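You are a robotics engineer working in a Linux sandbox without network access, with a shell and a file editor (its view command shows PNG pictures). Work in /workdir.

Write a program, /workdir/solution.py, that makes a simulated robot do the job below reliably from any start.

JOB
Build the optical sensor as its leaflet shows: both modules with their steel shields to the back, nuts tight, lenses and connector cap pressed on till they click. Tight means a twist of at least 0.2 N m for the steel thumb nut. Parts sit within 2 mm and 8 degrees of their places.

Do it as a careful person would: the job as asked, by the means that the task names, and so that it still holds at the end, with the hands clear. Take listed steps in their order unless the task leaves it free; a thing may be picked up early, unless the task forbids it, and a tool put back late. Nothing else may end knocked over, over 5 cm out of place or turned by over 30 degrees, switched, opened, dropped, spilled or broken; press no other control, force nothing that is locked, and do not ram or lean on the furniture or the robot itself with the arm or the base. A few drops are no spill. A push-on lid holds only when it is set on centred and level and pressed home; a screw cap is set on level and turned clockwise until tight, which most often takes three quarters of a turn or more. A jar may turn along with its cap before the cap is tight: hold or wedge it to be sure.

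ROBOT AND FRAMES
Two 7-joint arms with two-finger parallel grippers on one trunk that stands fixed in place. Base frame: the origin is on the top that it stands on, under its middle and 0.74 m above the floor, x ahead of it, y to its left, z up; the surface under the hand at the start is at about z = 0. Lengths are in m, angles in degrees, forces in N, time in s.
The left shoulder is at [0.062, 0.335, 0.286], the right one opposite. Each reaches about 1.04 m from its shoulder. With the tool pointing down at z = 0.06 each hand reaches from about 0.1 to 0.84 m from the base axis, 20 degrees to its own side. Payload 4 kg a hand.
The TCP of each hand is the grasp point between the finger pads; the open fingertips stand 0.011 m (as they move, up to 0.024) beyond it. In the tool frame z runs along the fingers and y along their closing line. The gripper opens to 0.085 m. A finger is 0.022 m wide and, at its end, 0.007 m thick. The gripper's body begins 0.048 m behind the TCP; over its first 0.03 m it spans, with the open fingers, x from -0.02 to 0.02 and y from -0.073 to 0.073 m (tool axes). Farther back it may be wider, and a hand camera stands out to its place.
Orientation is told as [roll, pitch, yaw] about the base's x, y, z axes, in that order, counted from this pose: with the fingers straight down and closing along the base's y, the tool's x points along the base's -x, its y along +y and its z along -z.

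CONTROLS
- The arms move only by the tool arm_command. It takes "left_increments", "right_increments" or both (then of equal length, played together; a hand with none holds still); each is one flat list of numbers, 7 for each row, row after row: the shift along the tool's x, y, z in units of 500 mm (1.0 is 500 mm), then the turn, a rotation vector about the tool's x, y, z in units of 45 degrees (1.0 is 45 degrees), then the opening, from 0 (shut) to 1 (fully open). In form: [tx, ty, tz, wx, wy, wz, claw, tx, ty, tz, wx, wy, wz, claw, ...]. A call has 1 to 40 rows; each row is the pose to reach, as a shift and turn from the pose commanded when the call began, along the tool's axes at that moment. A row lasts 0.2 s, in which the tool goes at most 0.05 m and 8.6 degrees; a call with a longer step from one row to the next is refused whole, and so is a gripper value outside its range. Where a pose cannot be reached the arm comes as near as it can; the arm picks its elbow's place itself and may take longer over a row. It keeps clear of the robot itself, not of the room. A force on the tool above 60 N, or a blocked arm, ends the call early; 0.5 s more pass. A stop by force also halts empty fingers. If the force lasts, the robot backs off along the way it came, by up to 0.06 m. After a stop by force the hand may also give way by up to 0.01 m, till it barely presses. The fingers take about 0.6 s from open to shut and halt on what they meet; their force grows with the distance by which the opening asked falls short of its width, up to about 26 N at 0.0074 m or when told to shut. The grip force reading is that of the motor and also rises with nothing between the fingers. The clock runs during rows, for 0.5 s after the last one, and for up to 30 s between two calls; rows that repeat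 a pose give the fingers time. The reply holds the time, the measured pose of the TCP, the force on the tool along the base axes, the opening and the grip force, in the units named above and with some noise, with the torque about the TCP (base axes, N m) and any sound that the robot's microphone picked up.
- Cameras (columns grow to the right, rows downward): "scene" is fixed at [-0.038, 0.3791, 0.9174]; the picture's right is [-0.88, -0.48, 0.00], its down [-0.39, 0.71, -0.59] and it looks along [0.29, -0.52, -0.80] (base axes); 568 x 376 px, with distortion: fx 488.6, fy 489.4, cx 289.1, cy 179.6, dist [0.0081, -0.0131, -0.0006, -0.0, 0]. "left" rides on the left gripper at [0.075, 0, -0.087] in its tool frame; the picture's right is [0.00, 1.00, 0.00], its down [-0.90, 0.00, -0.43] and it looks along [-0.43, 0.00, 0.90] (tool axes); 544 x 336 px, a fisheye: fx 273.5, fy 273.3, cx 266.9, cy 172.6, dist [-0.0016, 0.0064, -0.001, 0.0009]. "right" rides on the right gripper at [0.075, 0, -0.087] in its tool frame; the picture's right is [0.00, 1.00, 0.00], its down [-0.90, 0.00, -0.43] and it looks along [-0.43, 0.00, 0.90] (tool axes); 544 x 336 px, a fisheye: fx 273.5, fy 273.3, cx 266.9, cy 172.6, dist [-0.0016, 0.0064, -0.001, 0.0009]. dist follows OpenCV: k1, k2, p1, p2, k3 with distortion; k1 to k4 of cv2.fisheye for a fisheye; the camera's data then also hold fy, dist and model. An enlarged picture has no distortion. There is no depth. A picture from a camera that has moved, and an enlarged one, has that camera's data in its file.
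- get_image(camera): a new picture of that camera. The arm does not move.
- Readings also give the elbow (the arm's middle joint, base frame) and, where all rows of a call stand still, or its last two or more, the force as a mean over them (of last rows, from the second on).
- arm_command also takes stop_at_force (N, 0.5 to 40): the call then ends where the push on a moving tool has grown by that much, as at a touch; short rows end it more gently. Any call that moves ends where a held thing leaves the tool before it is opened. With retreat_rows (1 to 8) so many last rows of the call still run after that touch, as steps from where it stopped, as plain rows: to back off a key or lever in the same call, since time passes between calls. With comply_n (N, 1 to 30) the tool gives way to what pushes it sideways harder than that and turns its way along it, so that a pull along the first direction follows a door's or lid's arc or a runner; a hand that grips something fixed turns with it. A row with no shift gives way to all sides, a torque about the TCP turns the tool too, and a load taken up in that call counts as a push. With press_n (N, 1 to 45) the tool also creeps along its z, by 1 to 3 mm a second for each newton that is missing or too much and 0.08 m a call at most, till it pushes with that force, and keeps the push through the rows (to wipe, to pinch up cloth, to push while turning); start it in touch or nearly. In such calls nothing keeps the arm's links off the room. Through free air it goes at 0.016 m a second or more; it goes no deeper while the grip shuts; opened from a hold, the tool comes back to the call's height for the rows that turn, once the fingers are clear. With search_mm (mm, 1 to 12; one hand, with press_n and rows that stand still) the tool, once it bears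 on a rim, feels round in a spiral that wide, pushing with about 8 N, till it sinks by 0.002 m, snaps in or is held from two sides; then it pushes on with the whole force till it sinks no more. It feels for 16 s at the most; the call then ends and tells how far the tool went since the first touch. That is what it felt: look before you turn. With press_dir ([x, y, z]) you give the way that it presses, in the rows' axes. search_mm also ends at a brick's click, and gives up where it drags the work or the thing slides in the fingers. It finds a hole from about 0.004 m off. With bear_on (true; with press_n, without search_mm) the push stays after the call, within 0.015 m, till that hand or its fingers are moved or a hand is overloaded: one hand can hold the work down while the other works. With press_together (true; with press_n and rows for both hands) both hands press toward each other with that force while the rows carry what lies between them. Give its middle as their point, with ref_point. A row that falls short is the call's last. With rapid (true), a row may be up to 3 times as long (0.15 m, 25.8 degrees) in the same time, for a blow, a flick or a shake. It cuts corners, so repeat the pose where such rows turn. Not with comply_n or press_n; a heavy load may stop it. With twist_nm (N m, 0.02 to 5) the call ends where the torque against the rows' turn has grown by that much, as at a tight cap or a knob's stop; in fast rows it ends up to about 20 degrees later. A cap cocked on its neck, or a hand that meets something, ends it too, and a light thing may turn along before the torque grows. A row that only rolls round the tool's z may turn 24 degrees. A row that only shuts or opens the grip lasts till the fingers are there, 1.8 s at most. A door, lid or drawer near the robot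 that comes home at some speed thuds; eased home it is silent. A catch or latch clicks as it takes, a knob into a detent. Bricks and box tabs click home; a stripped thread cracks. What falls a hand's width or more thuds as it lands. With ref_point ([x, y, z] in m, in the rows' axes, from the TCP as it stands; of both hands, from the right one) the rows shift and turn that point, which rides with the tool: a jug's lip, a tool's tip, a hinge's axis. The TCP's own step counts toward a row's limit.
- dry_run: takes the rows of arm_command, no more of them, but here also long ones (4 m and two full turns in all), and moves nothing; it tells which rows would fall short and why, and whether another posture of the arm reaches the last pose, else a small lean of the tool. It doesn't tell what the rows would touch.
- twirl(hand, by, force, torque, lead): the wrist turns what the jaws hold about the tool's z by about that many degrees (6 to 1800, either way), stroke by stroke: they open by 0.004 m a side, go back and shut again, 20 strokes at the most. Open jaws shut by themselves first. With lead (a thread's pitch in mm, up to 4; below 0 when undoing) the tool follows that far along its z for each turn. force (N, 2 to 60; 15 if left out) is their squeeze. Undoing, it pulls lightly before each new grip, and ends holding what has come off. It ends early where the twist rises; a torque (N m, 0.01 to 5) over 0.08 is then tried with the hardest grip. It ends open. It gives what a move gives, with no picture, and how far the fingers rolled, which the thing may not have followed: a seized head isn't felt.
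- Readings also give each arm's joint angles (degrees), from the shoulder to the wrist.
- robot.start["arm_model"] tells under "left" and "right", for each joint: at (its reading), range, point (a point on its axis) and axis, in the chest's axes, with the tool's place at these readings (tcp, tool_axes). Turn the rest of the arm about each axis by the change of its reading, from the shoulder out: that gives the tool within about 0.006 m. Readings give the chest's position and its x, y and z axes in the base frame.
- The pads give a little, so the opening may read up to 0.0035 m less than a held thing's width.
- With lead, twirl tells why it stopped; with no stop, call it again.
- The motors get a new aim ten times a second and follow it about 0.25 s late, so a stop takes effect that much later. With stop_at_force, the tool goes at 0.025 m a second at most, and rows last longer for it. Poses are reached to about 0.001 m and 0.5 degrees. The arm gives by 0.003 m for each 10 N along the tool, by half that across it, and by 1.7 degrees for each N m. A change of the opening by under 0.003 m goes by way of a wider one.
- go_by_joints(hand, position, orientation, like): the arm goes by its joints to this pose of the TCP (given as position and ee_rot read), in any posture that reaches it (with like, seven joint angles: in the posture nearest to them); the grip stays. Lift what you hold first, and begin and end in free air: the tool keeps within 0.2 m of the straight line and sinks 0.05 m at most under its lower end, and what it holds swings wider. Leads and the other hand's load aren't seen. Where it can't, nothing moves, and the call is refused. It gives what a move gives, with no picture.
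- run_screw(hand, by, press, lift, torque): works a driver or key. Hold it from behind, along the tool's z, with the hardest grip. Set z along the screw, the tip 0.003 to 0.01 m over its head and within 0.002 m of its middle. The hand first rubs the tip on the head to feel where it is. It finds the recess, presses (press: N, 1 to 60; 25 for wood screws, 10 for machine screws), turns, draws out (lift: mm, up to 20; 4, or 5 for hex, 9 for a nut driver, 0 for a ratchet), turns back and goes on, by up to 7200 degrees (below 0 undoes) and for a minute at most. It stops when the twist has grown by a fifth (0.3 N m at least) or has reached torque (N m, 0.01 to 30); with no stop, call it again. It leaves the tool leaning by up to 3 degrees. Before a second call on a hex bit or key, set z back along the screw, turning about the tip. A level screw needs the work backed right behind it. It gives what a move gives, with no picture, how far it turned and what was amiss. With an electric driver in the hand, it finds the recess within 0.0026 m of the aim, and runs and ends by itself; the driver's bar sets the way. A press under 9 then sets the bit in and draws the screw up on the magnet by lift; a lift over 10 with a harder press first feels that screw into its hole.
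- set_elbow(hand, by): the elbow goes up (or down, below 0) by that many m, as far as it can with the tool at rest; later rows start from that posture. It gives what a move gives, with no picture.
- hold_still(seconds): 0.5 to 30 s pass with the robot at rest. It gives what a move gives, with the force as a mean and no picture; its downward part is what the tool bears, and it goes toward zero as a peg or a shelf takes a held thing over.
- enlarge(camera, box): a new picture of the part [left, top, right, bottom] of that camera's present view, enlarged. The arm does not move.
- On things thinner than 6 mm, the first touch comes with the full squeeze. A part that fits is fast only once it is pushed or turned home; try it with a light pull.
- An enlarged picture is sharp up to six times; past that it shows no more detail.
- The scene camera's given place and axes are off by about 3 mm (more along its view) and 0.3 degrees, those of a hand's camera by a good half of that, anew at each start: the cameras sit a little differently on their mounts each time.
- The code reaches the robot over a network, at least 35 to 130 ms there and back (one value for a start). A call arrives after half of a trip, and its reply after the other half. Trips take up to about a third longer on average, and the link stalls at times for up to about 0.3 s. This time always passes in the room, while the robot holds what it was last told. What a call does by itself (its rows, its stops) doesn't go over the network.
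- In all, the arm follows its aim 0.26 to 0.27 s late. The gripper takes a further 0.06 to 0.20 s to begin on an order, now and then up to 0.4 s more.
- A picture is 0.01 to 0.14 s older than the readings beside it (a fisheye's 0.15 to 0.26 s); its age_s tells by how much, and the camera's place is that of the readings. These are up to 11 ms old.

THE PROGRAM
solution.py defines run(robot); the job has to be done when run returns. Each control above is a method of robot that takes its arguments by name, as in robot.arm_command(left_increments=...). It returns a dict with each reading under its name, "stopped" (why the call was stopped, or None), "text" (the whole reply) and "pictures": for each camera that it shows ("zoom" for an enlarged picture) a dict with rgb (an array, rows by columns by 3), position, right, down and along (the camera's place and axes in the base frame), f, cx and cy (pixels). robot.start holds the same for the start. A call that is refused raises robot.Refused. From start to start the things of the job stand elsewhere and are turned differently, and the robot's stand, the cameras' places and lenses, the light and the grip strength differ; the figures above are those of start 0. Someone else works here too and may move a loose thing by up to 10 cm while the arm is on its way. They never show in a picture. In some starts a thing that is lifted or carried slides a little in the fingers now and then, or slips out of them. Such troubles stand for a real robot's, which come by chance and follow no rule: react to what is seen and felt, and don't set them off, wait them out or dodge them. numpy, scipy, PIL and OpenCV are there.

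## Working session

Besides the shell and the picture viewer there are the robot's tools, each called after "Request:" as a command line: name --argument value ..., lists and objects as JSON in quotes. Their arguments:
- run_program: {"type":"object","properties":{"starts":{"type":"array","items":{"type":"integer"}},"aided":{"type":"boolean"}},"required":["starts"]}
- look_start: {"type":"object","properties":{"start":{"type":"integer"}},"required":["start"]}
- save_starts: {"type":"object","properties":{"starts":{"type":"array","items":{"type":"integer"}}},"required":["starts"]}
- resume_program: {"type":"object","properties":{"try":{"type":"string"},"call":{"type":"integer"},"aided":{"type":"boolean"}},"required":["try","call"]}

Start 0 reads:
t: 0.0
left_position: [0.541, 0.0496, 0.2975]
left_ee_rot: [0.0, 0.0, 0.0]
left_contact_force: [-0.1, 0.5, 0.8]
left_torque: [0.01, -0.01, 0.03]
left_gripper_width: 0.0853
left_finger_force: 0.1
left_joint angles: [20.0, 37.1, -21.5, 58.1, 12.8, 86.9, 141.8]
left_elbow: [0.2995, 0.2479, 0.624]
right_position: [0.4536, -0.2997, 0.3052]
right_ee_rot: [0.0, 0.0, -0.1]
right_contact_force: [0.5, -0.3, -0.2]
right_torque: [0.01, 0.0, 0.0]
right_gripper_width: 0.085
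right_finger_force: 0.1
right_joint angles: [-45.7, 37.2, -87.1, 91.0, 37.2, 87.4, 137.3]
right_elbow: [0.2253, -0.5154, 0.626]
chest position: [0.0, -0.0, 0.2858]
chest axes: [[1.0, -0.0004, 0.0], [0.0004, 1.0, 0.0], [0.0, 0.0, 1.0]]
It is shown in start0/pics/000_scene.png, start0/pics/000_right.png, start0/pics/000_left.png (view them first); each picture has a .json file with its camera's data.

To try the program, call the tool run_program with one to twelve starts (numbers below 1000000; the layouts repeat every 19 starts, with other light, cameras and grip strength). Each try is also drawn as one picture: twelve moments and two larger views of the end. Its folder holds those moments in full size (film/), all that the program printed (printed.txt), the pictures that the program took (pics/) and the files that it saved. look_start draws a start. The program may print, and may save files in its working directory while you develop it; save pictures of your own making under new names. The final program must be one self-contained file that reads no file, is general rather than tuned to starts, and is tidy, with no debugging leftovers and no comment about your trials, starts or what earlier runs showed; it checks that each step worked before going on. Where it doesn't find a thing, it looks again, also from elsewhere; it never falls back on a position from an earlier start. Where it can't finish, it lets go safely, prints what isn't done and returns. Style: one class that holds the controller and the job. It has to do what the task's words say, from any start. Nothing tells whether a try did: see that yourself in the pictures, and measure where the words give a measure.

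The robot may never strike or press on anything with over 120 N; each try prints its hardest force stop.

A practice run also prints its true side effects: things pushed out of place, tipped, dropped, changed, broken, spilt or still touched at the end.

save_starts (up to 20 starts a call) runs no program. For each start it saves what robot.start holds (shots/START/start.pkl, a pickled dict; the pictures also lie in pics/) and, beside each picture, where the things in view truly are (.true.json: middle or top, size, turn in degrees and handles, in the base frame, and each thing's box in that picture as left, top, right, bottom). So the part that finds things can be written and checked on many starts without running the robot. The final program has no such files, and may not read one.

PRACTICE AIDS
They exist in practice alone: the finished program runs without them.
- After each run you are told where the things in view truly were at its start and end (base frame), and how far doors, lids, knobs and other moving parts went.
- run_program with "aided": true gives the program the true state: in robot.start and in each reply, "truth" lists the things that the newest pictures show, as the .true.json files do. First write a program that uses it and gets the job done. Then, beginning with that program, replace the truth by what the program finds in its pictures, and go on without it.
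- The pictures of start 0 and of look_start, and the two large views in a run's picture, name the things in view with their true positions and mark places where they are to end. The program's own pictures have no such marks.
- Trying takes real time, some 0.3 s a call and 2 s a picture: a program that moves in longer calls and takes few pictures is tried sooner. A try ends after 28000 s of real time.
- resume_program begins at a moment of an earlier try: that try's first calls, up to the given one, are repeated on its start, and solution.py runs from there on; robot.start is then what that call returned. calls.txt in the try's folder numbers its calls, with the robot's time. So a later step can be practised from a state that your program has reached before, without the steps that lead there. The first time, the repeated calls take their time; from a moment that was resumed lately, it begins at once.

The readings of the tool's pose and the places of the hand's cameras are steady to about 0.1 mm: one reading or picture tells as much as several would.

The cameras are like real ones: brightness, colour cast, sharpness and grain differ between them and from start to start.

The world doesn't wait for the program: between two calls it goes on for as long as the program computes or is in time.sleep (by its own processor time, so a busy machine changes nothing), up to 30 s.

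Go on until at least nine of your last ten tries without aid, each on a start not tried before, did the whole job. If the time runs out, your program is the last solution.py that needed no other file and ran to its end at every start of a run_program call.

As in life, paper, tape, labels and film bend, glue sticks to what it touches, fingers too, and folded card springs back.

```bash
cd /workdir; ls -laR . | head -50; cat start0/pics/*.json; nproc; free -g; python3 -c "import cv2, scipy, numpy; print(cv2.__version__, scipy.__version__, numpy.__version__)"; python3 --version
```

```text
.:
total 16
drwxr-xr-x  4 agent agent 4096 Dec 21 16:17 .
drwxr-xr-x 22 root  root  4096 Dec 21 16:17 ..
drwxr-xr-x  2 agent agent 4096 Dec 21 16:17 pics
drwxr-xr-x  3 agent agent 4096 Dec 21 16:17 start0

./pics:
total 8
drwxr-xr-x 2 agent agent 4096 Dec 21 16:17 .
drwxr-xr-x 4 agent agent 4096 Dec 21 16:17 ..

./start0:
total 12
drwxr-xr-x 3 agent agent 4096 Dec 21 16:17 .
drwxr-xr-x 4 agent agent 4096 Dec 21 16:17 ..
drwxr-xr-x 2 agent agent 4096 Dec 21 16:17 pics

./start0/pics:
total 796
drwxr-xr-x 2 agent agent   4096 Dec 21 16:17 .
drwxr-xr-x 3 agent agent   4096 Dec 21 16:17 ..
-rw-r--r-- 1 agent agent    271 Jan  1  1970 000_left.json
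-rw-r--r-- 1 agent agent 240286 Jan  1  1970 000_left.png
-rw-r--r-- 1 agent agent    273 Jan  1  1970 000_right.json
-rw-r--r-- 1 agent agent 251320 Jan  1  1970 000_right.png
-rw-r--r-- 1 agent agent    276 Jan  1  1970 000_scene.json
-rw-r--r-- 1 agent agent 295270 Jan  1  1970 000_scene.png
{"position": [0.4664, 0.0494, 0.3845], "right": [0.001, 1.0, -0.0008], "down": [0.9027, -0.0005, 0.4301], "along": [0.4301, -0.0012, -0.9027], "f": 273.5, "cx": 266.9, "cy": 172.6, "fy": 273.3, "dist": [-0.0016, 0.0064, -0.001, 0.0009], "model": "fisheye", "age_s": 0.22}{"position": [0.378, -0.2992, 0.3919], "right": [0.0017, 1.0, -0.0007], "down": [0.9026, -0.0013, 0.4305], "along": [0.4305, -0.0014, -0.9026], "f": 273.5, "cx": 266.9, "cy": 172.6, "fy": 273.3, "dist": [-0.0016, 0.0064, -0.001, 0.0009], "model": "fisheye", "age_s": 0.208}{"position": [-0.038, 0.3791, 0.9174], "right": [-0.8764, -0.4815, 0.0], "down": [-0.3875, 0.7052, -0.5938], "along": [0.2859, -0.5204, -0.8046], "f": 488.6, "cx": 289.1, "cy": 179.6, "fy": 489.4, "dist": [0.0081, -0.0131, -0.0006, -0.0, 0], "model": "radial", "age_s": 0.102}2
               total        used        free      shared  buff/cache   available
Mem:               3           0           3           0           0           3
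Swap:              0           0           0
4.12.0 1.16.1 2.3.5
Python 3.13.15
```

View /workdir/start0/pics/000_scene.png

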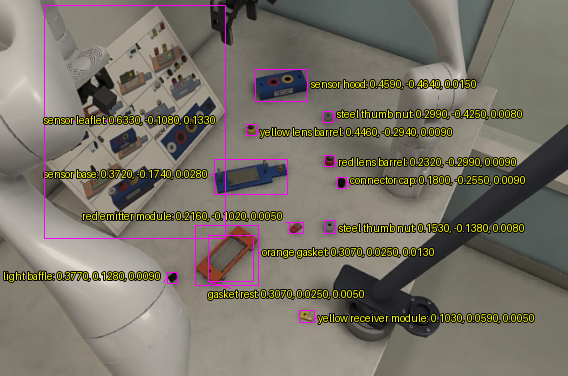

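View /workdir/start0/pics/000_right.png

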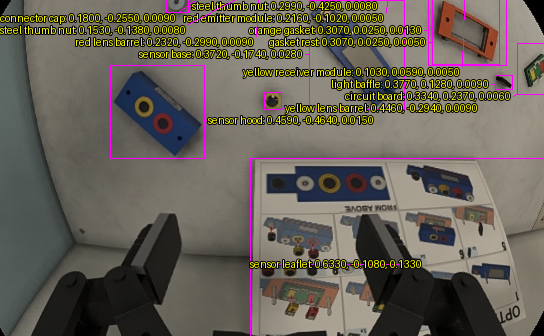

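View /workdir/start0/pics/000_left.png

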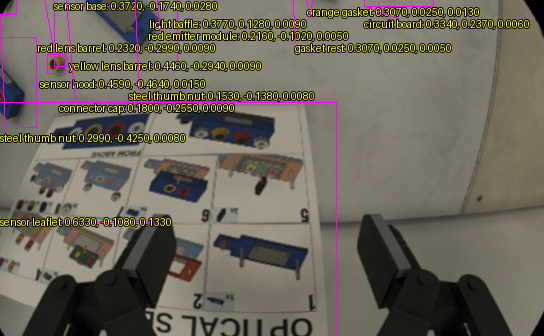

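Request:
save_starts --starts '[0,1,2,3,4,5,6,7,8,9,10,11,12,13,14,15,16,17,18]'

```text
shots/0: start.pkl, pics/000_scene.true.json, pics/000_right.true.json, pics/000_left.true.json
shots/1: start.pkl, pics/000_scene.true.json, pics/000_right.true.json, pics/000_left.true.json
shots/2: start.pkl, pics/000_scene.true.json, pics/000_right.true.json, pics/000_left.true.json
shots/3: start.pkl, pics/000_scene.true.json, pics/000_right.true.json, pics/000_left.true.json
shots/4: start.pkl, pics/000_scene.true.json, pics/000_right.true.json, pics/000_left.true.json
shots/5: start.pkl, pics/000_scene.true.json, pics/000_right.true.json, pics/000_left.true.json
shots/6: start.pkl, pics/000_scene.true.json, pics/000_right.true.json, pics/000_left.true.json
shots/7: start.pkl, pics/000_scene.true.json, pics/000_right.true.json, pics/000_left.true.json
shots/8: start.pkl, pics/000_scene.true.json, pics/000_right.true.json, pics/000_left.true.json
shots/9: start.pkl, pics/000_scene.true.json, pics/000_right.true.json, pics/000_left.true.json
shots/10: start.pkl, pics/000_scene.true.json, pics/000_right.true.json, pics/000_left.true.json
shots/11: start.pkl, pics/000_scene.true.json, pics/000_right.true.json, pics/000_left.true.json
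shots/12: start.pkl, pics/000_scene.true.json, pics/000_right.true.json, pics/000_left.true.json
shots/13: start.pkl, pics/000_scene.true.json, pics/000_right.true.json, pics/000_left.true.json
shots/14: start.pkl, pics/000_scene.true.json, pics/000_right.true.json, pics/000_left.true.json
shots/15: start.pkl, pics/000_scene.true.json, pics/000_right.true.json, pics/000_left.true.json
shots/16: start.pkl, pics/000_scene.true.json, pics/000_right.true.json, pics/000_left.true.json
shots/17: start.pkl, pics/000_scene.true.json, pics/000_right.true.json, pics/000_left.true.json
shots/18: start.pkl, pics/000_scene.true.json, pics/000_right.true.json, pics/000_left.true.json
```

```bash
cd /workdir; ls shots/0 shots/0/pics; cat shots/0/pics/000_scene.true.json; echo; python3 -c "
import pickle
s=pickle.load(open('shots/0/start.pkl','rb'))
for k,v in s.items():
    if k=='pictures':
        for c,p in v.items(): print(c,{a:(b if a!='rgb' else b.shape) for a,b in p.items()})
    else: print(k,':',v)
"
```

```text
shots/0:
pics
start.pkl

shots/0/pics:
000_left.json
000_left.png
000_left.true.json
000_right.json
000_right.png
000_right.true.json
000_scene.json
000_scene.png
000_scene.true.json
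{"time_s": 0.0, "things": [{"name": "sensor base", "centre": [0.372, -0.174, 0.028], "size": [0.167, 0.056, 0.056], "yaw": -137.0, "tilt": 0, "foot_top_z": [0.0, 0.056], "box": [214, 159, 287, 194]}, {"name": "orange gasket", "centre": [0.307, 0.025, 0.013], "size": [0.128, 0.056, 0.005], "yaw": -100.0, "tilt": 0, "foot_top_z": [0.01, 0.015], "box": [195, 225, 258, 285]}, {"name": "circuit board", "centre": [0.334, 0.237, 0.006], "size": [0.072, 0.04, 0.012], "yaw": -51.0, "tilt": 0, "foot_top_z": [0.0, 0.012]}, {"name": "light baffle", "centre": [0.377, 0.128, 0.009], "size": [0.008, 0.033, 0.017], "yaw": 164.0, "tilt": 0, "foot_top_z": [0.0, 0.017], "box": [167, 272, 177, 283]}, {"name": "sensor hood", "centre": [0.459, -0.464, 0.015], "size": [0.128, 0.056, 0.03], "yaw": -134.0, "tilt": 0, "foot_top_z": [0.0, 0.03], "box": [255, 69, 307, 101]}, {"name": "red emitter module", "centre": [0.216, -0.102, 0.005], "size": [0.015, 0.026, 0.009], "yaw": 159.0, "tilt": 0, "foot_top_z": [0.0, 0.009], "box": [289, 222, 303, 233]}, {"name": "yellow receiver module", "centre": [0.103, 0.059, 0.005], "size": [0.015, 0.026, 0.009], "yaw": 103.0, "tilt": 0, "foot_top_z": [0.0, 0.009], "box": [299, 310, 314, 322]}, {"name": "red lens barrel", "centre": [0.232, -0.299, 0.009], "size": [0.024, 0.024, 0.018], "yaw": -30.0, "tilt": 0, "foot_top_z": [0.0, 0.018], "box": [324, 155, 334, 166]}, {"name": "steel thumb nut", "centre": [0.299, -0.425, 0.008], "size": [0.025, 0.024, 0.015], "yaw": 6.0, "tilt": 0, "foot_top_z": [0.0, 0.015], "box": [323, 111, 333, 122]}, {"name": "yellow lens barrel", "centre": [0.446, -0.294, 0.009], "size": [0.024, 0.024, 0.018], "yaw": 39.0, "tilt": 0, "foot_top_z": [0.0, 0.018], "box": [246, 124, 256, 135]}, {"name": "steel thumb nut", "centre": [0.153, -0.138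, 0.008], "size": [0.025, 0.024, 0.015], "yaw": 122.0, "tilt": 0, "foot_top_z": [0.0, 0.015], "box": [324, 220, 335, 233]}, {"name": "connector cap", "centre": [0.18, -0.255, 0.009], "size": [0.02, 0.019, 0.017], "yaw": 157.0, "tilt": 0, "foot_top_z": [0.0, 0.017], "box": [337, 177, 346, 188]}, {"name": "sensor leaflet", "centre": [0.633, -0.108, 0.133], "size": [0.42, 0.193, 0.265], "yaw": -90.0, "tilt": 0, "foot_top_z": [0.0, 0.265], "box": [44, 5, 225, 238]}, {"name": "gasket rest", "centre": [0.307, 0.025, 0.005], "size": [0.112, 0.062, 0.01], "yaw": -100.0, "tilt": 0, "foot_top_z": [0.0, 0.01], "box": [208, 235, 253, 281]}]}
stopped : None
text : t: 0.0
left_position: [0.541, 0.0496, 0.2975]
left_ee_rot: [0.0, 0.0, 0.0]
left_contact_force: [-0.1, 0.5, 0.8]
left_torque: [0.01, -0.01, 0.03]
left_gripper_width: 0.0853
left_finger_force: 0.1
left_joint angles: [20.0, 37.1, -21.5, 58.1, 12.8, 86.9, 141.8]
left_elbow: [0.2995, 0.2479, 0.624]
right_position: [0.4536, -0.2997, 0.3052]
right_ee_rot: [0.0, 0.0, -0.1]
right_contact_force: [0.5, -0.3, -0.2]
right_torque: [0.01, 0.0, 0.0]
right_gripper_width: 0.085
right_finger_force: 0.1
right_joint angles: [-45.7, 37.2, -87.1, 91.0, 37.2, 87.4, 137.3]
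right_elbow: [0.2253, -0.5154, 0.626]
chest position: [0.0, -0.0, 0.2858]
chest axes: [[1.0, -0.0004, 0.0], [0.0004, 1.0, 0.0], [0.0, 0.0, 1.0]]
t : 0.0
left_position : [0.541, 0.0496, 0.2975]
left_ee_rot : [0.0, 0.0, 0.0]
left_contact_force : [-0.1, 0.5, 0.8]
left_torque : [0.01, -0.01, 0.03]
left_gripper_width : 0.0853
left_finger_force : 0.1
left_joint angles : [20.0, 37.1, -21.5, 58.1, 12.8, 86.9, 141.8]
left_elbow : [0.2995, 0.2479, 0.624]
right_position : [0.4536, -0.2997, 0.3052]
right_ee_rot : [0.0, 0.0, -0.1]
right_contact_force : [0.5, -0.3, -0.2]
right_torque : [0.01, 0.0, 0.0]
right_gripper_width : 0.085
right_finger_force : 0.1
right_joint angles : [-45.7, 37.2, -87.1, 91.0, 37.2, 87.4, 137.3]
right_elbow : [0.2253, -0.5154, 0.626]
chest position : [0.0, -0.0, 0.2858]
chest axes : [[1.0, -0.0004, 0.0], [0.0004, 1.0, 0.0], [0.0, 0.0, 1.0]]
scene {'position': array([-0.038 ,  0.3791,  0.9174]), 'right': array([-0.8764, -0.4815,  0.    ]), 'down': array([-0.3875,  0.7052, -0.5938]), 'along': array([ 0.2859, -0.5204, -0.8046]), 'f': 488.6, 'cx': 289.1, 'cy': 179.6, 'fy': 489.4, 'dist': array([ 0.0081, -0.0131, -0.0006, -0.    ,  0.    ]), 'model': 'radial', 'age_s': 0.102, 'rgb': (376, 568, 3)}
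right {'position': array([ 0.378 , -0.2992,  0.3919]), 'right': array([ 1.7e-03,  1.0e+00, -7.0e-04]), 'down': array([ 0.9026, -0.0013,  0.4305]), 'along': array([ 0.4305, -0.0014, -0.9026]), 'f': 273.5, 'cx': 266.9, 'cy': 172.6, 'fy': 273.3, 'dist': array([-0.0016,  0.0064, -0.001 ,  0.0009]), 'model': 'fisheye', 'age_s': 0.208, 'rgb': (336, 544, 3)}
left {'position': array([0.4664, 0.0494, 0.3845]), 'right': array([ 1.e-03,  1.e+00, -8.e-04]), 'down': array([ 9.027e-01, -5.000e-04,  4.301e-01]), 'along': array([ 0.4301, -0.0012, -0.9027]), 'f': 273.5, 'cx': 266.9, 'cy': 172.6, 'fy': 273.3, 'dist': array([-0.0016,  0.0064, -0.001 ,  0.0009]), 'model': 'fisheye', 'age_s': 0.22, 'rgb': (336, 544, 3)}
arm_model : {'left': {'at': [20.03, 37.05, -21.52, 58.13, 12.79, 86.86, 141.81], 'range': [[-175.0, 175.0], [-126.0, 126.0], [-175.0, 175.0], [2.0, 145.0], [-175.0, 175.0], [-117.0, 117.0], [-175.0, 175.0]], 'point': [[0.06, 0.33, -0.1283], [0.0618, 0.335, 0.0], [0.1831, 0.2976, 0.1679], [0.2984, 0.2493, 0.3372], [0.4582, 0.1156, 0.3273], [0.5412, 0.05, 0.3215], [0.5411, 0.0499, 0.154]], 'axis': [[0.0, 0.0, -1.0], [0.3426, 0.9395, 0.0], [0.5661, -0.2064, 0.7981], [0.5937, 0.7737, -0.221], [0.7846, -0.6176, -0.0546], [0.6185, 0.7858, 0.0], [0.0001, -0.0001, -1.0]], 'slides': [False, False, False, False, False, False, False], 'tcp': [0.5411, 0.0499, 0.012], 'tool_axes': [[-1.0, 0.0003, -0.0001], [0.0003, 1.0, -0.0001], [0.0001, -0.0001, -1.0]]}, 'right': {'at': [-45.67, 37.18, -87.1, 91.01, 37.19, 87.4, 137.31], 'range': [[-175.0, 175.0], [-126.0, 126.0], [-175.0, 175.0], [2.0, 145.0], [-175.0, 175.0], [-117.0, 117.0], [-175.0, 175.0]], 'point': [[0.06, -0.33, -0.1283], [0.0562, -0.3338, 0.0], [0.1404, -0.4292, 0.1676], [0.226, -0.5163, 0.3391], [0.3758, -0.3714, 0.3337], [0.4536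, -0.2996, 0.3289], [0.4536, -0.2994, 0.1615]], 'axis': [[0.0, 0.0, 1.0], [0.7153, 0.6988, 0.0], [-0.4223, 0.4323, -0.7967], [-0.5199, 0.6045, 0.6036], [-0.735, -0.6767, 0.0446], [-0.6773, 0.7357, -0.0004], [-0.0007, -0.0002, 1.0]], 'slides': [False, False, False, False, False, False, False], 'tcp': [0.4537, -0.2994, 0.0194], 'tool_axes': [[-1.0, 0.0009, -0.0007], [0.0009, 1.0, 0.0002], [0.0007, 0.0002, -1.0]]}}
```

```bash
cd /workdir; mkdir -p tools out; cat > tools/mont.py <<'E'
import sys, numpy as np
from PIL import Image, ImageDraw
def mont(files, out, cols=3, scale=1.0, labels=None):
    ims=[Image.open(f).convert('RGB') if isinstance(f,str) else Image.fromarray(f) for f in files]
    if scale!=1: ims=[i.resize((int(i.width*scale),int(i.height*scale)),Image.LANCZOS) for i in ims]
    w=max(i.width for i in ims);h=max(i.height for i in ims)
    rows=(len(ims)+cols-1)//cols
    M=Image.new('RGB',(w*cols,h*rows))
    for k,i in enumerate(ims):
        M.paste(i,((k%cols)*w,(k//cols)*h))
        l=labels[k] if labels else (files[k][-32:] if isinstance(files[k],str) else str(k))
        ImageDraw.Draw(M).text(((k%cols)*w+3,(k//cols)*h+2),l,fill=(255,255,0))
    M.save(out)
if __name__=='__main__':
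    mont(sys.argv[4:],sys.argv[1],int(sys.argv[2]),float(sys.argv[3]))
E
python3 tools/mont.py out/m1.png 3 1 shots/{1,2,3,4,5,6,7,8,9}/pics/000_scene.png
python3 - <<'E'
import json,pickle
for s in range(19):
    th={}
    for c in ['scene','left','right']:
        for t in json.load(open(f'shots/{s}/pics/000_{c}.true.json'))['things']:
            th[(t['name'],tuple(t['centre']))]=t
    st=pickle.load(open(f'shots/{s}/start.pkl','rb'))
    print(s,'L',st['left_position'],st['left_ee_rot'],'R',st['right_position'],st['right_ee_rot'],'cam',st['pictures']['scene']['position'],st['chest position'])
    print('   ','; '.join(f"{k[0].split()[0][:3]}{k[0].split()[-1][:4]} {t['centre'][0]:.2f},{t['centre'][1]:.2f},{t['yaw']:.0f}" for k,t in th.items()))
E
```

```text
0 L [0.541, 0.0496, 0.2975] [0.0, 0.0, 0.0] R [0.4536, -0.2997, 0.3052] [0.0, 0.0, -0.1] cam [-0.038   0.3791  0.9174] [0.0, -0.0, 0.2858]
    senbase 0.37,-0.17,-137; oragask 0.31,0.03,-100; cirboar 0.33,0.24,-51; ligbaff 0.38,0.13,164; senhood 0.46,-0.46,-134; redmodu 0.22,-0.10,159; yelmodu 0.10,0.06,103; redbarr 0.23,-0.30,-30; stenut 0.30,-0.42,6; yelbarr 0.45,-0.29,39; stenut 0.15,-0.14,122; concap 0.18,-0.26,157; senleaf 0.63,-0.11,-90; gasrest 0.31,0.03,-100
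1 L [0.4474, 0.1057, 0.3049] [0.0, 0.0, -0.1] R [0.4509, -0.3036, 0.2928] [0.0, 0.0, -0.1] cam [-0.2972  0.3617  0.7315] [0.0001, 0.0001, 0.286]
    senbase 0.16,-0.03,156; oragask 0.28,0.14,-80; cirboar 0.10,0.16,-133; ligbaff 0.39,0.03,67; senhood 0.33,-0.20,157; redmodu 0.14,0.26,-50; yelmodu 0.15,0.09,-82; redbarr 0.12,-0.14,-87; stenut 0.32,-0.08,72; yelbarr 0.20,-0.29,-99; stenut 0.20,-0.23,-48; concap 0.25,-0.43,122; senleaf 0.53,-0.08,-90; gasrest 0.28,0.14,-80
2 L [0.543, -0.0253, 0.2975] [0.0, 0.0, 0.0] R [0.4142, -0.4629, 0.2883] [0.0, 0.0, 0.0] cam [-0.3252  0.3748  0.8002] [0.0001, -0.0002, 0.2858]
    senbase 0.38,-0.41,-45; oragask 0.46,0.10,-117; cirboar 0.17,0.01,93; ligbaff 0.38,-0.06,54; senhood 0.46,-0.20,111; redmodu 0.35,-0.15,-162; yelmodu 0.12,0.23,162; redbarr 0.16,-0.28,69; stenut 0.24,-0.54,-68; yelbarr 0.18,-0.23,145; stenut 0.31,-0.22,15; concap 0.46,-0.07,149; senleaf 0.64,-0.10,-90; gasrest 0.46,0.10,-117
3 L [0.5413, 0.047, 0.2951] [0.0, 0.0, 0.0] R [0.4482, -0.3632, 0.3172] [0.0, -0.1, 0.0] cam [-0.1267  0.0556  1.0413] [0.0001, 0.0, 0.286]
    senbase 0.41,-0.08,-79; oragask 0.31,0.18,-75; cirboar 0.17,0.24,-83; ligbaff 0.31,0.09,120; senhood 0.27,-0.27,31; redmodu 0.32,0.35,51; yelmodu 0.12,0.08,-179; redbarr 0.30,0.01,169; stenut 0.35,-0.48,10; yelbarr 0.30,-0.40,-82; stenut 0.25,-0.38,-4; concap 0.24,-0.03,63; senleaf 0.59,0.03,-90; gasrest 0.31,0.18,-75
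4 L [0.5414, 0.0452, 0.2839] [0.0, 0.0, 0.0] R [0.4973, -0.3327, 0.2645] [0.0, -0.1, 0.0] cam [-0.1814  0.4839  0.694 ] [-0.0001, -0.0, 0.2857]
    senbase 0.43,-0.18,119; oragask 0.40,0.03,-90; cirboar 0.48,0.10,-109; ligbaff 0.31,0.13,58; senhood 0.11,-0.15,41; redmodu 0.22,-0.10,122; yelmodu 0.12,0.10,83; redbarr 0.51,-0.42,-173; stenut 0.41,-0.47,-112; yelbarr 0.24,-0.30,83; stenut 0.27,-0.24,-96; concap 0.27,-0.15,-122; senleaf 0.63,-0.15,-90; gasrest 0.40,0.03,-90
5 L [0.5364, 0.0874, 0.2528] [0.0, 0.0, 0.0] R [0.4438, -0.443, 0.2379] [0.1, 0.0, -0.1] cam [-0.1642  0.3972  0.7843] [-0.0001, 0.0001, 0.286]
    senbase 0.42,-0.19,177; oragask 0.40,0.02,-55; cirboar 0.51,0.15,-144; ligbaff 0.38,-0.10,46; senhood 0.20,-0.35,74; redmodu 0.15,0.09,38; yelmodu 0.24,0.14,148; redbarr 0.32,-0.27,-106; stenut 0.49,-0.11,-152; yelbarr 0.43,-0.30,-151; stenut 0.39,-0.54,-2; concap 0.38,-0.27,155; gasrest 0.40,0.02,-55; senleaf 0.63,-0.16,-88
6 L [0.4236, 0.3982, 0.3111] [0.0, -0.1, 0.1] R [0.375, 0.0301, 0.2691] [0.0, 0.0, 0.0] cam [-0.1213 -0.2514  0.9147] [0.0001, 0.0, 0.2857]
    senbase 0.31,0.17,-77; oragask 0.46,0.37,-80; cirboar 0.37,0.42,108; ligbaff 0.12,0.24,178; senhood 0.44,0.03,121; redmodu 0.33,0.29,70; yelmodu 0.40,0.12,115; redbarr 0.14,-0.12,128; stenut 0.30,-0.14,-133; yelbarr 0.23,-0.07,139; stenut 0.19,0.22,-59; concap 0.39,0.22,83; gasrest 0.46,0.37,-80; senleaf 0.63,0.15,-90
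7 L [0.3954, 0.3732, 0.3331] [0.0, -0.1, 0.0] R [0.3761, -0.0044, 0.2646] [0.0, 0.0, -0.1] cam [-0.1393  0.4093  0.9208] [-0.0001, 0.0001, 0.2857]
    senbase 0.23,0.06,-32; oragask 0.32,0.21,-88; cirboar 0.16,0.31,-154; ligbaff 0.28,0.34,112; senhood 0.29,-0.37,28; redmodu 0.19,0.18,-168; yelmodu 0.43,0.25,170; redbarr 0.28,-0.21,15; stenut 0.18,-0.32,-173; yelbarr 0.25,-0.10,-9; stenut 0.20,-0.45,121; concap 0.39,-0.28,164; senleaf 0.52,-0.00,-91; gasrest 0.32,0.21,-88
8 L [0.5433, -0.0069, 0.2859] [0.0, 0.0, 0.0] R [0.4065, -0.5045, 0.2857] [0.0, 0.0, 0.0] cam [-0.2539  0.3186  0.7354] [0.0001, -0.0, 0.2859]
    senbase 0.41,-0.21,-23; oragask 0.40,0.02,-73; cirboar 0.30,-0.08,73; ligbaff 0.20,-0.09,-66; senhood 0.24,-0.31,26; redmodu 0.44,-0.10,-54; yelmodu 0.15,0.09,-28; redbarr 0.44,-0.52,-126; stenut 0.25,-0.16,-102; yelbarr 0.22,-0.43,30; stenut 0.32,-0.49,-142; concap 0.12,-0.10,161; senleaf 0.63,-0.17,-91; gasrest 0.40,0.02,-73
9 L [0.376, -0.0086, 0.2417] [0.0, 0.0, 0.0] R [0.487, -0.4115, 0.3009] [0.0, -0.1, 0.0] cam [-0.0384  0.8052  0.3841] [-0.0, -0.0001, 0.2858]
    senbase 0.25,-0.19,-94; oragask 0.30,0.20,-82; cirboar 0.41,0.17,70; ligbaff 0.32,-0.15,133; senhood 0.47,-0.04,-95; redmodu 0.23,-0.04,120; yelmodu 0.19,0.31,108; redbarr 0.35,-0.10,148; stenut 0.47,0.08,-160; yelbarr 0.43,-0.27,-149; stenut 0.36,0.03,136; concap 0.39,-0.14,-175; senleaf 0.63,0.05,-90; gasrest 0.30,0.20,-82
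10 L [0.4951, 0.3696, 0.2969] [0.0, 0.0, -0.1] R [0.4483, -0.1028, 0.2654] [0.0, 0.0, 0.0] cam [-0.3303  0.6183  0.7973] [0.0002, -0.0, 0.2859]
    senbase 0.35,0.06,-146; oragask 0.40,0.22,-100; cirboar 0.26,0.47,136; ligbaff 0.10,0.02,-175; senhood 0.39,-0.23,-93; redmodu 0.19,0.14,126; yelmodu 0.22,0.40,-41; redbarr 0.21,0.03,-171; stenut 0.38,-0.11,-90; yelbarr 0.40,-0.34,-65; stenut 0.11,-0.06,-140; concap 0.29,-0.08,140; senleaf 0.57,0.06,-93; gasrest 0.40,0.22,-100
11 L [0.4336, 0.153, 0.3319] [0.0, 0.0, 0.0] R [0.445, -0.3125, 0.2499] [0.0, 0.0, -0.1] cam [-0.1713  0.613   1.0696] [0.0, 0.0001, 0.2857]
    senbase 0.43,-0.16,-2; oragask 0.42,0.06,-90; cirboar 0.38,-0.06,62; ligbaff 0.43,0.21,-57; senhood 0.30,-0.50,18; redmodu 0.34,-0.26,-122; yelmodu 0.27,0.20,148; redbarr 0.41,-0.31,165; stenut 0.39,-0.41,-122; yelbarr 0.24,-0.37,166; stenut 0.35,0.02,-7; concap 0.31,-0.32,52; senleaf 0.63,-0.15,-90; gasrest 0.42,0.06,-90
12 L [0.4521, 0.0833, 0.3416] [0.0, 0.0, 0.0] R [0.4973, -0.4263, 0.2459] [0.0, 0.0, 0.0] cam [-0.0172  0.3563  0.9463] [-0.0, -0.0001, 0.2859]
    senbase 0.37,-0.17,-148; oragask 0.37,0.15,-100; cirboar 0.20,-0.18,154; ligbaff 0.18,0.24,-60; senhood 0.39,-0.47,116; redmodu 0.32,-0.07,-168; yelmodu 0.36,-0.02,-139; redbarr 0.23,-0.27,152; stenut 0.42,-0.34,136; yelbarr 0.50,-0.28,-128; stenut 0.26,-0.33,177; concap 0.30,-0.27,92; senleaf 0.58,0.00,-92; gasrest 0.37,0.15,-100
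13 L [0.3727, -0.0524, 0.272] [0.0, 0.0, 0.0] R [0.4447, -0.6072, 0.3041] [0.0, 0.0, 0.0] cam [-0.0996 -0.0169  0.8056] [-0.0, 0.0001, 0.2857]
    senbase 0.32,-0.17,-172; oragask 0.32,0.02,-101; cirboar 0.16,0.06,-166; ligbaff 0.33,-0.37,70; senhood 0.20,-0.40,39; redmodu 0.16,-0.21,-115; yelmodu 0.32,0.26,-34; redbarr 0.45,-0.20,28; stenut 0.23,-0.07,-73; yelbarr 0.45,-0.43,172; stenut 0.21,-0.29,119; concap 0.40,-0.26,36; gasrest 0.32,0.02,-101; senleaf 0.60,-0.09,-89
14 L [0.5227, 0.4717, 0.2804] [0.0, 0.0, 0.0] R [0.4509, -0.0895, 0.3075] [0.0, 0.0, 0.0] cam [-0.0974  0.0284  1.1596] [0.0, -0.0002, 0.2858]
    senbase 0.24,0.00,-112; oragask 0.32,0.22,-89; cirboar 0.16,-0.15,-90; ligbaff 0.12,0.09,27; senhood 0.28,-0.39,40; redmodu 0.27,0.32,62; yelmodu 0.15,0.38,-145; redbarr 0.31,-0.13,104; stenut 0.07,-0.20,-41; yelbarr 0.28,-0.19,0; stenut 0.14,0.14,64; concap 0.20,0.16,-85; senleaf 0.51,0.00,-83; gasrest 0.32,0.22,-89
15 L [0.4739, 0.266, 0.2539] [0.0, 0.0, 0.0] R [0.4404, -0.1322, 0.2646] [0.0, 0.0, 0.0] cam [0.1011 0.8792 0.724 ] [-0.0001, -0.0001, 0.2858]
    senbase 0.44,0.08,70; oragask 0.45,0.40,-72; cirboar 0.24,0.50,-128; ligbaff 0.32,-0.10,44; senhood 0.12,0.01,-123; redmodu 0.46,0.30,5; yelmodu 0.20,0.29,48; redbarr 0.39,-0.15,-46; stenut 0.47,-0.09,47; yelbarr 0.45,-0.20,3; stenut 0.20,0.11,0; concap 0.29,-0.05,-99; senleaf 0.63,0.16,-91; gasrest 0.45,0.40,-72
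16 L [0.5106, 0.3639, 0.3084] [0.0, 0.0, -0.1] R [0.5366, -0.0871, 0.2551] [0.0, 0.0, -0.1] cam [-0.2612 -0.272   0.7549] [0.0, 0.0, 0.2859]
    senbase 0.37,0.03,19; oragask 0.42,0.34,-86; cirboar 0.45,0.51,-139; ligbaff 0.34,0.36,146; senhood 0.15,-0.15,-146; redmodu 0.31,0.14,-4; yelmodu 0.29,0.22,8; redbarr 0.12,0.03,-109; stenut 0.44,0.13,-70; yelbarr 0.40,-0.09,-173; stenut 0.24,-0.02,79; concap 0.28,-0.09,105; senleaf 0.59,0.20,-96; gasrest 0.42,0.34,-86
17 L [0.5368, 0.384, 0.2442] [0.0, -0.1, -0.1] R [0.4364, -0.1457, 0.3061] [0.1, 0.0, -0.1] cam [-0.0272  0.0197  1.1603] [-0.0001, 0.0001, 0.2859]
    senbase 0.18,0.02,24; oragask 0.34,0.06,-67; cirboar -0.01,0.15,29; ligbaff 0.12,0.18,113; senhood 0.30,-0.22,-74; redmodu 0.12,0.11,88; yelmodu 0.26,0.18,-154; redbarr 0.24,-0.09,154; stenut 0.31,-0.11,63; yelbarr -0.01,-0.27,-13; stenut 0.35,-0.12,-170; concap 0.22,-0.34,-60; senleaf 0.53,-0.05,-90; gasrest 0.34,0.06,-67
18 L [0.3718, -0.0573, 0.247] [0.0, 0.0, 0.0] R [0.3725, -0.5636, 0.347] [0.0, 0.0, 0.0] cam [-0.1117 -0.2054  1.0862] [-0.0001, -0.0001, 0.2857]
    senbase 0.26,-0.02,69; oragask 0.33,0.15,-109; cirboar 0.16,0.25,-86; ligbaff 0.20,-0.24,-104; senhood 0.40,-0.19,85; redmodu 0.09,0.18,-45; yelmodu 0.11,0.07,150; redbarr 0.24,-0.31,-29; stenut 0.30,-0.41,-174; yelbarr 0.28,-0.47,-128; stenut 0.31,-0.20,-14; concap 0.23,-0.37,-36; senleaf 0.57,0.07,-91; gasrest 0.33,0.15,-109
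```

View /workdir/out/m1.png

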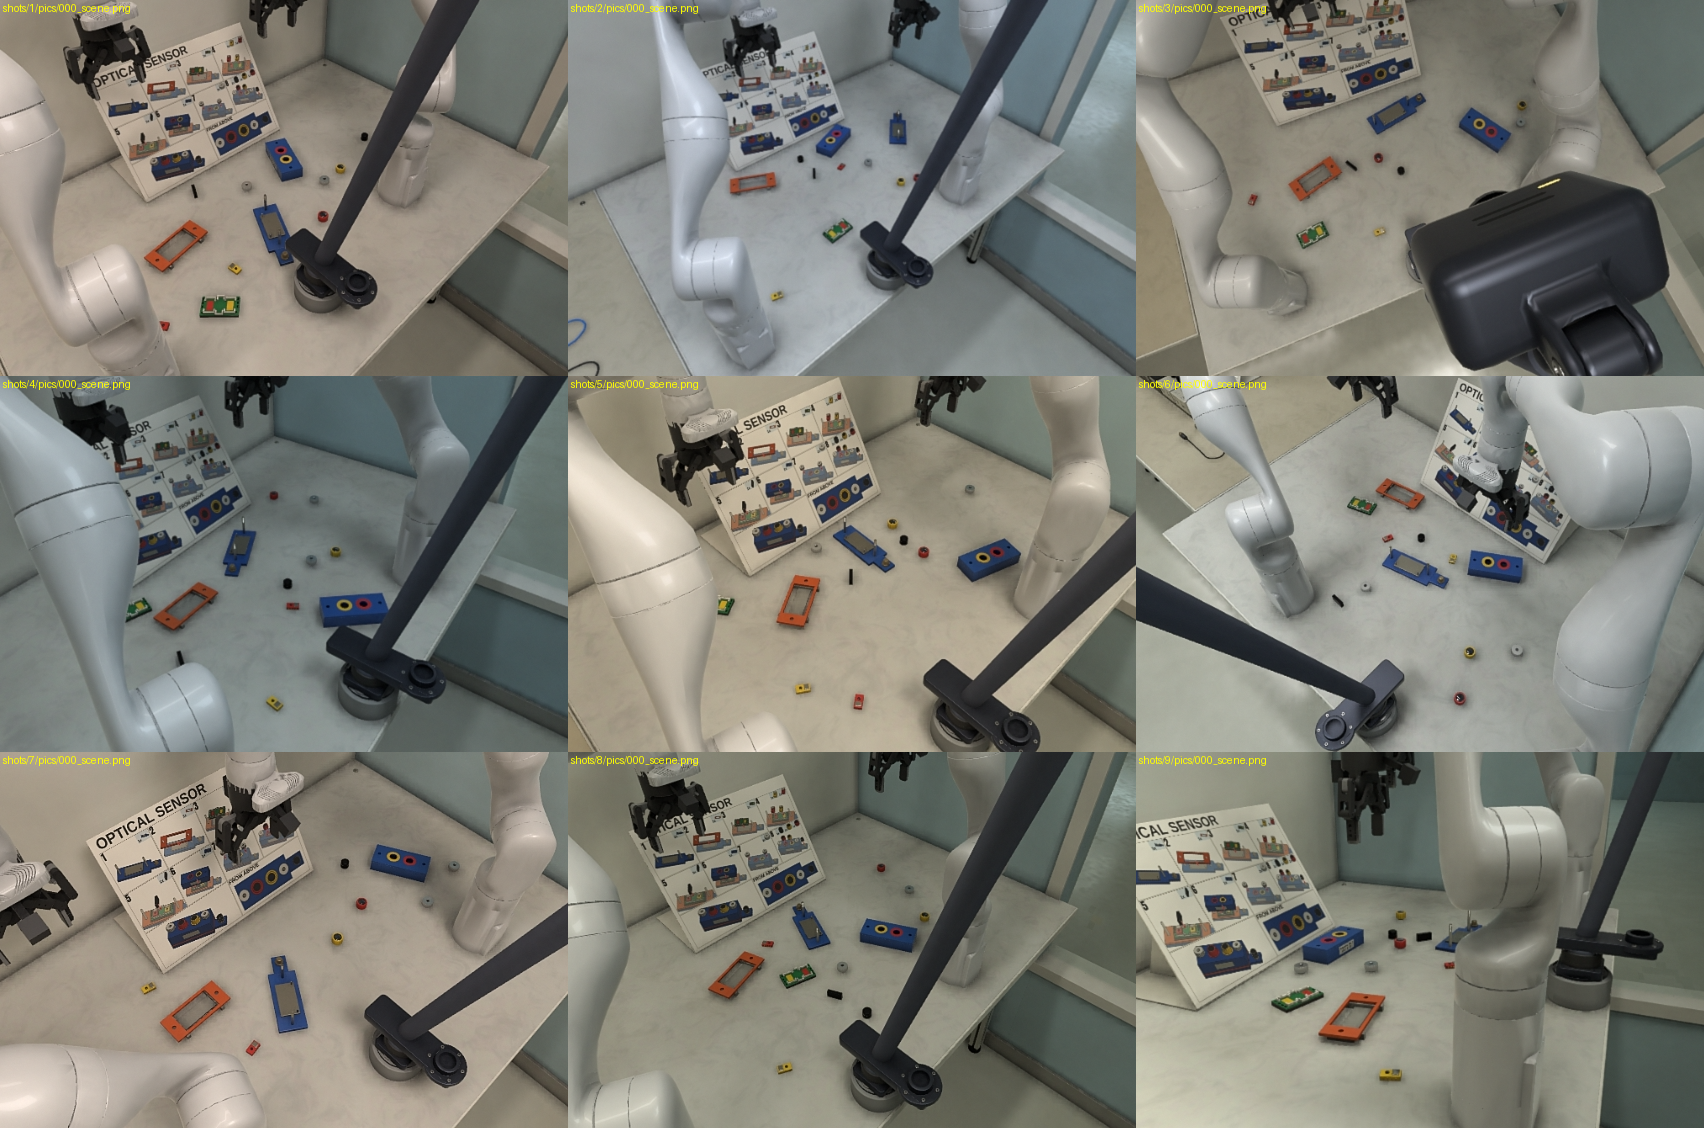

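```bash
cd /workdir; cat > solution.py <<'E'
import numpy as np
from PIL import Image
def run(robot):
    r=robot.enlarge(camera='scene',box=[80,50,320,225])
    print(r['text']); 
    p=r['pictures']['zoom']; print({k:(v if k!='rgb' else v.shape) for k,v in p.items()})
    for box in ([80,80,175,150],[150,55,245,125],[100,130,195,200],[170,110,265,180],[120,160,215,225],[210,130,305,200]):
        r=robot.enlarge(camera='scene',box=box)
    r=robot.hold_still(seconds=0.5)
    print(r)
    print([a for a in dir(robot) if not a.startswith('_')])
E
```

```text
(no output)
```

Request:
run_program --starts '[7]'

```text
start 7: the program ran to its end; ended at 2 s after 8 calls; force stops 0; side effects: none; picture: runs/002_start7/film.png
truly, at the start (base frame, m): sensor base middle [0.234, 0.059, 0.028], turned -32.0 degrees; orange gasket middle [0.319, 0.214, 0.013], turned -88.0 degrees; circuit board middle [0.164, 0.309, 0.006], turned -154.0 degrees; light baffle middle [0.277, 0.345, 0.009], turned 112.0 degrees; sensor hood middle [0.295, -0.366, 0.015], turned 28.0 degrees; red emitter module middle [0.19, 0.183, 0.005], turned -168.0 degrees; yellow receiver module middle [0.427, 0.25, 0.005], turned 170.0 degrees; red lens barrel middle [0.278, -0.213, 0.009], turned 15.0 degrees; steel thumb nut middle [0.181, -0.323, 0.008], turned -173.0 degrees; yellow lens barrel middle [0.249, -0.105, 0.009], turned -9.0 degrees; steel thumb nut middle [0.205, -0.454, 0.008], turned 121.0 degrees; connector cap middle [0.386, -0.276, 0.009], turned 164.0 degrees; sensor leaflet middle [0.524, -0.002, 0.133], turned -91.0 degrees; gasket rest middle [0.319, 0.214, 0.005], turned -88.0 degrees
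truly, at the end (base frame, m): sensor base middle [0.234, 0.059, 0.028], turned -32.0 degrees; orange gasket middle [0.319, 0.214, 0.013], turned -88.0 degrees; circuit board middle [0.164, 0.309, 0.006], turned -154.0 degrees; light baffle middle [0.277, 0.345, 0.009], turned 112.0 degrees; sensor hood middle [0.295, -0.366, 0.015], turned 28.0 degrees; red emitter module middle [0.19, 0.183, 0.005], turned -168.0 degrees; yellow receiver module middle [0.427, 0.25, 0.005], turned 170.0 degrees; red lens barrel middle [0.278, -0.213, 0.009], turned 15.0 degrees; steel thumb nut middle [0.181, -0.323, 0.008], turned -173.0 degrees; yellow lens barrel middle [0.249, -0.105, 0.009], turned -9.0 degrees; steel thumb nut middle [0.205, -0.454, 0.008], turned 121.0 degrees; connector cap middle [0.386, -0.276, 0.009], turned 164.0 degrees; sensor leaflet middle [0.524, -0.002, 0.133], turned -91.0 degrees; gasket rest middle [0.319, 0.214, 0.005], turned -88.0 degrees
2.16 times; it has an f, cx and cy of its own
{'position': array([-0.1393,  0.4093,  0.9208]), 'right': array([-0.6879, -0.7258,  0.    ]), 'down': array([-0.5898,  0.5589, -0.5829]), 'along': array([ 0.4231, -0.4009, -0.8125]), 'f': 1129.2, 'cx': 475.9, 'cy': 278.6, 'age_s': 0.05, 'rgb': (377, 568, 3)}
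{'stopped': None, 'text': 't: 2.1\nleft_position: [0.3953, 0.3733, 0.3331]\nleft_ee_rot: [0.0, -0.1, 0.0]\nleft_contact_force: [-0.1, 0.3, 0.3]\nleft_mean force: [-0.11, 0.12, 0.04]\nleft_torque: [-0.02, 0.0, 0.0]\nleft_gripper_width: 0.085\nleft_finger_force: 0.1\nleft_joint angles: [108.0, -37.4, 73.3, 99.0, 35.6, 92.7, 143.3]\nleft_elbow: [0.1471, 0.5644, 0.6217]\nright_position: [0.3761, -0.0043, 0.2646]\nright_ee_rot: [0.0, 0.0, 0.0]\nright_contact_force: [-0.8, -1.2, 0.2]\nright_mean force: [0.0, -0.05, 0.1]\nright_torque: [0.03, -0.01, 0.0]\nright_gripper_width: 0.0855\nright_finger_force: 0.0\nright_joint angles: [45.6, 21.8, -0.1, 87.1, 0.0, 71.0, 134.3]\nright_elbow: [0.1739, -0.2226, 0.6743]\nchest position: [-0.0001, 0.0001, 0.2857]\nchest axes: [[1.0, 0.0, 0.0], [0.0, 1.0, 0.0], [0.0, 0.0, 1.0]]', 't': 2.1, 'left_position': [0.3953, 0.3733, 0.3331], 'left_ee_rot': [0.0, -0.1, 0.0], 'left_contact_force': [-0.1, 0.3, 0.3], 'left_mean force': [-0.11, 0.12, 0.04], 'left_torque': [-0.02, 0.0, 0.0], 'left_gripper_width': 0.085, 'left_finger_force': 0.1, 'left_joint angles': [108.0, -37.4, 73.3, 99.0, 35.6, 92.7, 143.3], 'left_elbow': [0.1471, 0.5644, 0.6217], 'right_position': [0.3761, -0.0043, 0.2646], 'right_ee_rot': [0.0, 0.0, 0.0], 'right_contact_force': [-0.8, -1.2, 0.2], 'right_mean force': [0.0, -0.05, 0.1], 'right_torque': [0.03, -0.01, 0.0], 'right_gripper_width': 0.0855, 'right_finger_force': 0.0, 'right_joint angles': [45.6, 21.8, -0.1, 87.1, 0.0, 71.0, 134.3], 'right_elbow': [0.1739, -0.2226, 0.6743], 'chest position': [-0.0001, 0.0001, 0.2857], 'chest axes': [[1.0, 0.0, 0.0], [0.0, 1.0, 0.0], [0.0, 0.0, 1.0]], 'pictures': {}}
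['Refused', 'start']
```

Request:
look_start --start 7

```text
t: 0.0
left_position: [0.3954, 0.3732, 0.3331]
left_ee_rot: [0.0, -0.1, 0.0]
left_contact_force: [0.3, 0.2, 0.6]
left_torque: [0.02, -0.02, -0.01]
left_gripper_width: 0.085
left_finger_force: 0.0
left_joint angles: [108.0, -37.4, 73.3, 99.0, 35.6, 92.7, 143.3]
left_elbow: [0.1471, 0.5644, 0.6217]
right_position: [0.3761, -0.0044, 0.2646]
right_ee_rot: [0.0, 0.0, -0.1]
right_contact_force: [-0.3, 0.3, -0.3]
right_torque: [0.0, 0.0, -0.02]
right_gripper_width: 0.0855
right_finger_force: 0.1
right_joint angles: [45.6, 21.8, -0.1, 87.1, 0.0, 71.0, 134.3]
right_elbow: [0.1739, -0.2226, 0.6743]
chest position: [-0.0001, 0.0001, 0.2857]
chest axes: [[1.0, -0.0004, 0.0], [0.0004, 1.0, 0.0], [0.0, 0.0, 1.0]]
pictures: runs/003_start7/pics/000_scene.png, runs/003_start7/pics/000_right.png, runs/003_start7/pics/000_left.png
```

```bash
cd /workdir; ls -R runs/002_start7; cat runs/002_start7/calls.txt; cat runs/002_start7/printed.txt | head -40; python3 tools/mont.py out/m1.png 3 1 runs/002_start7/pics/*zoom*.png
```

```text
runs/002_start7:
calls.txt
film
film.png
pics
printed.txt
solution.py

runs/002_start7/film:
00_0s.png
01_0s.png
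02_0s.png
03_0s.png
04_0s.png
05_0s.png
06_2s.png
07_2s.png
08_2s.png
09_2s.png
10_2s.png
11_2s.png

runs/002_start7/pics:
000_left.json
000_left.png
000_right.json
000_right.png
000_scene.json
000_scene.png
001_zoom.json
001_zoom.png
002_zoom.json
002_zoom.png
003_zoom.json
003_zoom.png
004_zoom.json
004_zoom.png
005_zoom.json
005_zoom.png
006_zoom.json
006_zoom.png
007_zoom.json
007_zoom.png
1 0.1 s enlarge
2 0.3 s enlarge
3 0.4 s enlarge
4 0.5 s enlarge
5 0.7 s enlarge
6 0.8 s enlarge
7 0.9 s enlarge
8 2.1 s hold_still
2.16 times; it has an f, cx and cy of its own
{'position': array([-0.1393,  0.4093,  0.9208]), 'right': array([-0.6879, -0.7258,  0.    ]), 'down': array([-0.5898,  0.5589, -0.5829]), 'along': array([ 0.4231, -0.4009, -0.8125]), 'f': 1129.2, 'cx': 475.9, 'cy': 278.6, 'age_s': 0.05, 'rgb': (377, 568, 3)}
{'stopped': None, 'text': 't: 2.1\nleft_position: [0.3953, 0.3733, 0.3331]\nleft_ee_rot: [0.0, -0.1, 0.0]\nleft_contact_force: [-0.1, 0.3, 0.3]\nleft_mean force: [-0.11, 0.12, 0.04]\nleft_torque: [-0.02, 0.0, 0.0]\nleft_gripper_width: 0.085\nleft_finger_force: 0.1\nleft_joint angles: [108.0, -37.4, 73.3, 99.0, 35.6, 92.7, 143.3]\nleft_elbow: [0.1471, 0.5644, 0.6217]\nright_position: [0.3761, -0.0043, 0.2646]\nright_ee_rot: [0.0, 0.0, 0.0]\nright_contact_force: [-0.8, -1.2, 0.2]\nright_mean force: [0.0, -0.05, 0.1]\nright_torque: [0.03, -0.01, 0.0]\nright_gripper_width: 0.0855\nright_finger_force: 0.0\nright_joint angles: [45.6, 21.8, -0.1, 87.1, 0.0, 71.0, 134.3]\nright_elbow: [0.1739, -0.2226, 0.6743]\nchest position: [-0.0001, 0.0001, 0.2857]\nchest axes: [[1.0, 0.0, 0.0], [0.0, 1.0, 0.0], [0.0, 0.0, 1.0]]', 't': 2.1, 'left_position': [0.3953, 0.3733, 0.3331], 'left_ee_rot': [0.0, -0.1, 0.0], 'left_contact_force': [-0.1, 0.3, 0.3], 'left_mean force': [-0.11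, 0.12, 0.04], 'left_torque': [-0.02, 0.0, 0.0], 'left_gripper_width': 0.085, 'left_finger_force': 0.1, 'left_joint angles': [108.0, -37.4, 73.3, 99.0, 35.6, 92.7, 143.3], 'left_elbow': [0.1471, 0.5644, 0.6217], 'right_position': [0.3761, -0.0043, 0.2646], 'right_ee_rot': [0.0, 0.0, 0.0], 'right_contact_force': [-0.8, -1.2, 0.2], 'right_mean force': [0.0, -0.05, 0.1], 'right_torque': [0.03, -0.01, 0.0], 'right_gripper_width': 0.0855, 'right_finger_force': 0.0, 'right_joint angles': [45.6, 21.8, -0.1, 87.1, 0.0, 71.0, 134.3], 'right_elbow': [0.1739, -0.2226, 0.6743], 'chest position': [-0.0001, 0.0001, 0.2857], 'chest axes': [[1.0, 0.0, 0.0], [0.0, 1.0, 0.0], [0.0, 0.0, 1.0]], 'pictures': {}}
['Refused', 'start']
```

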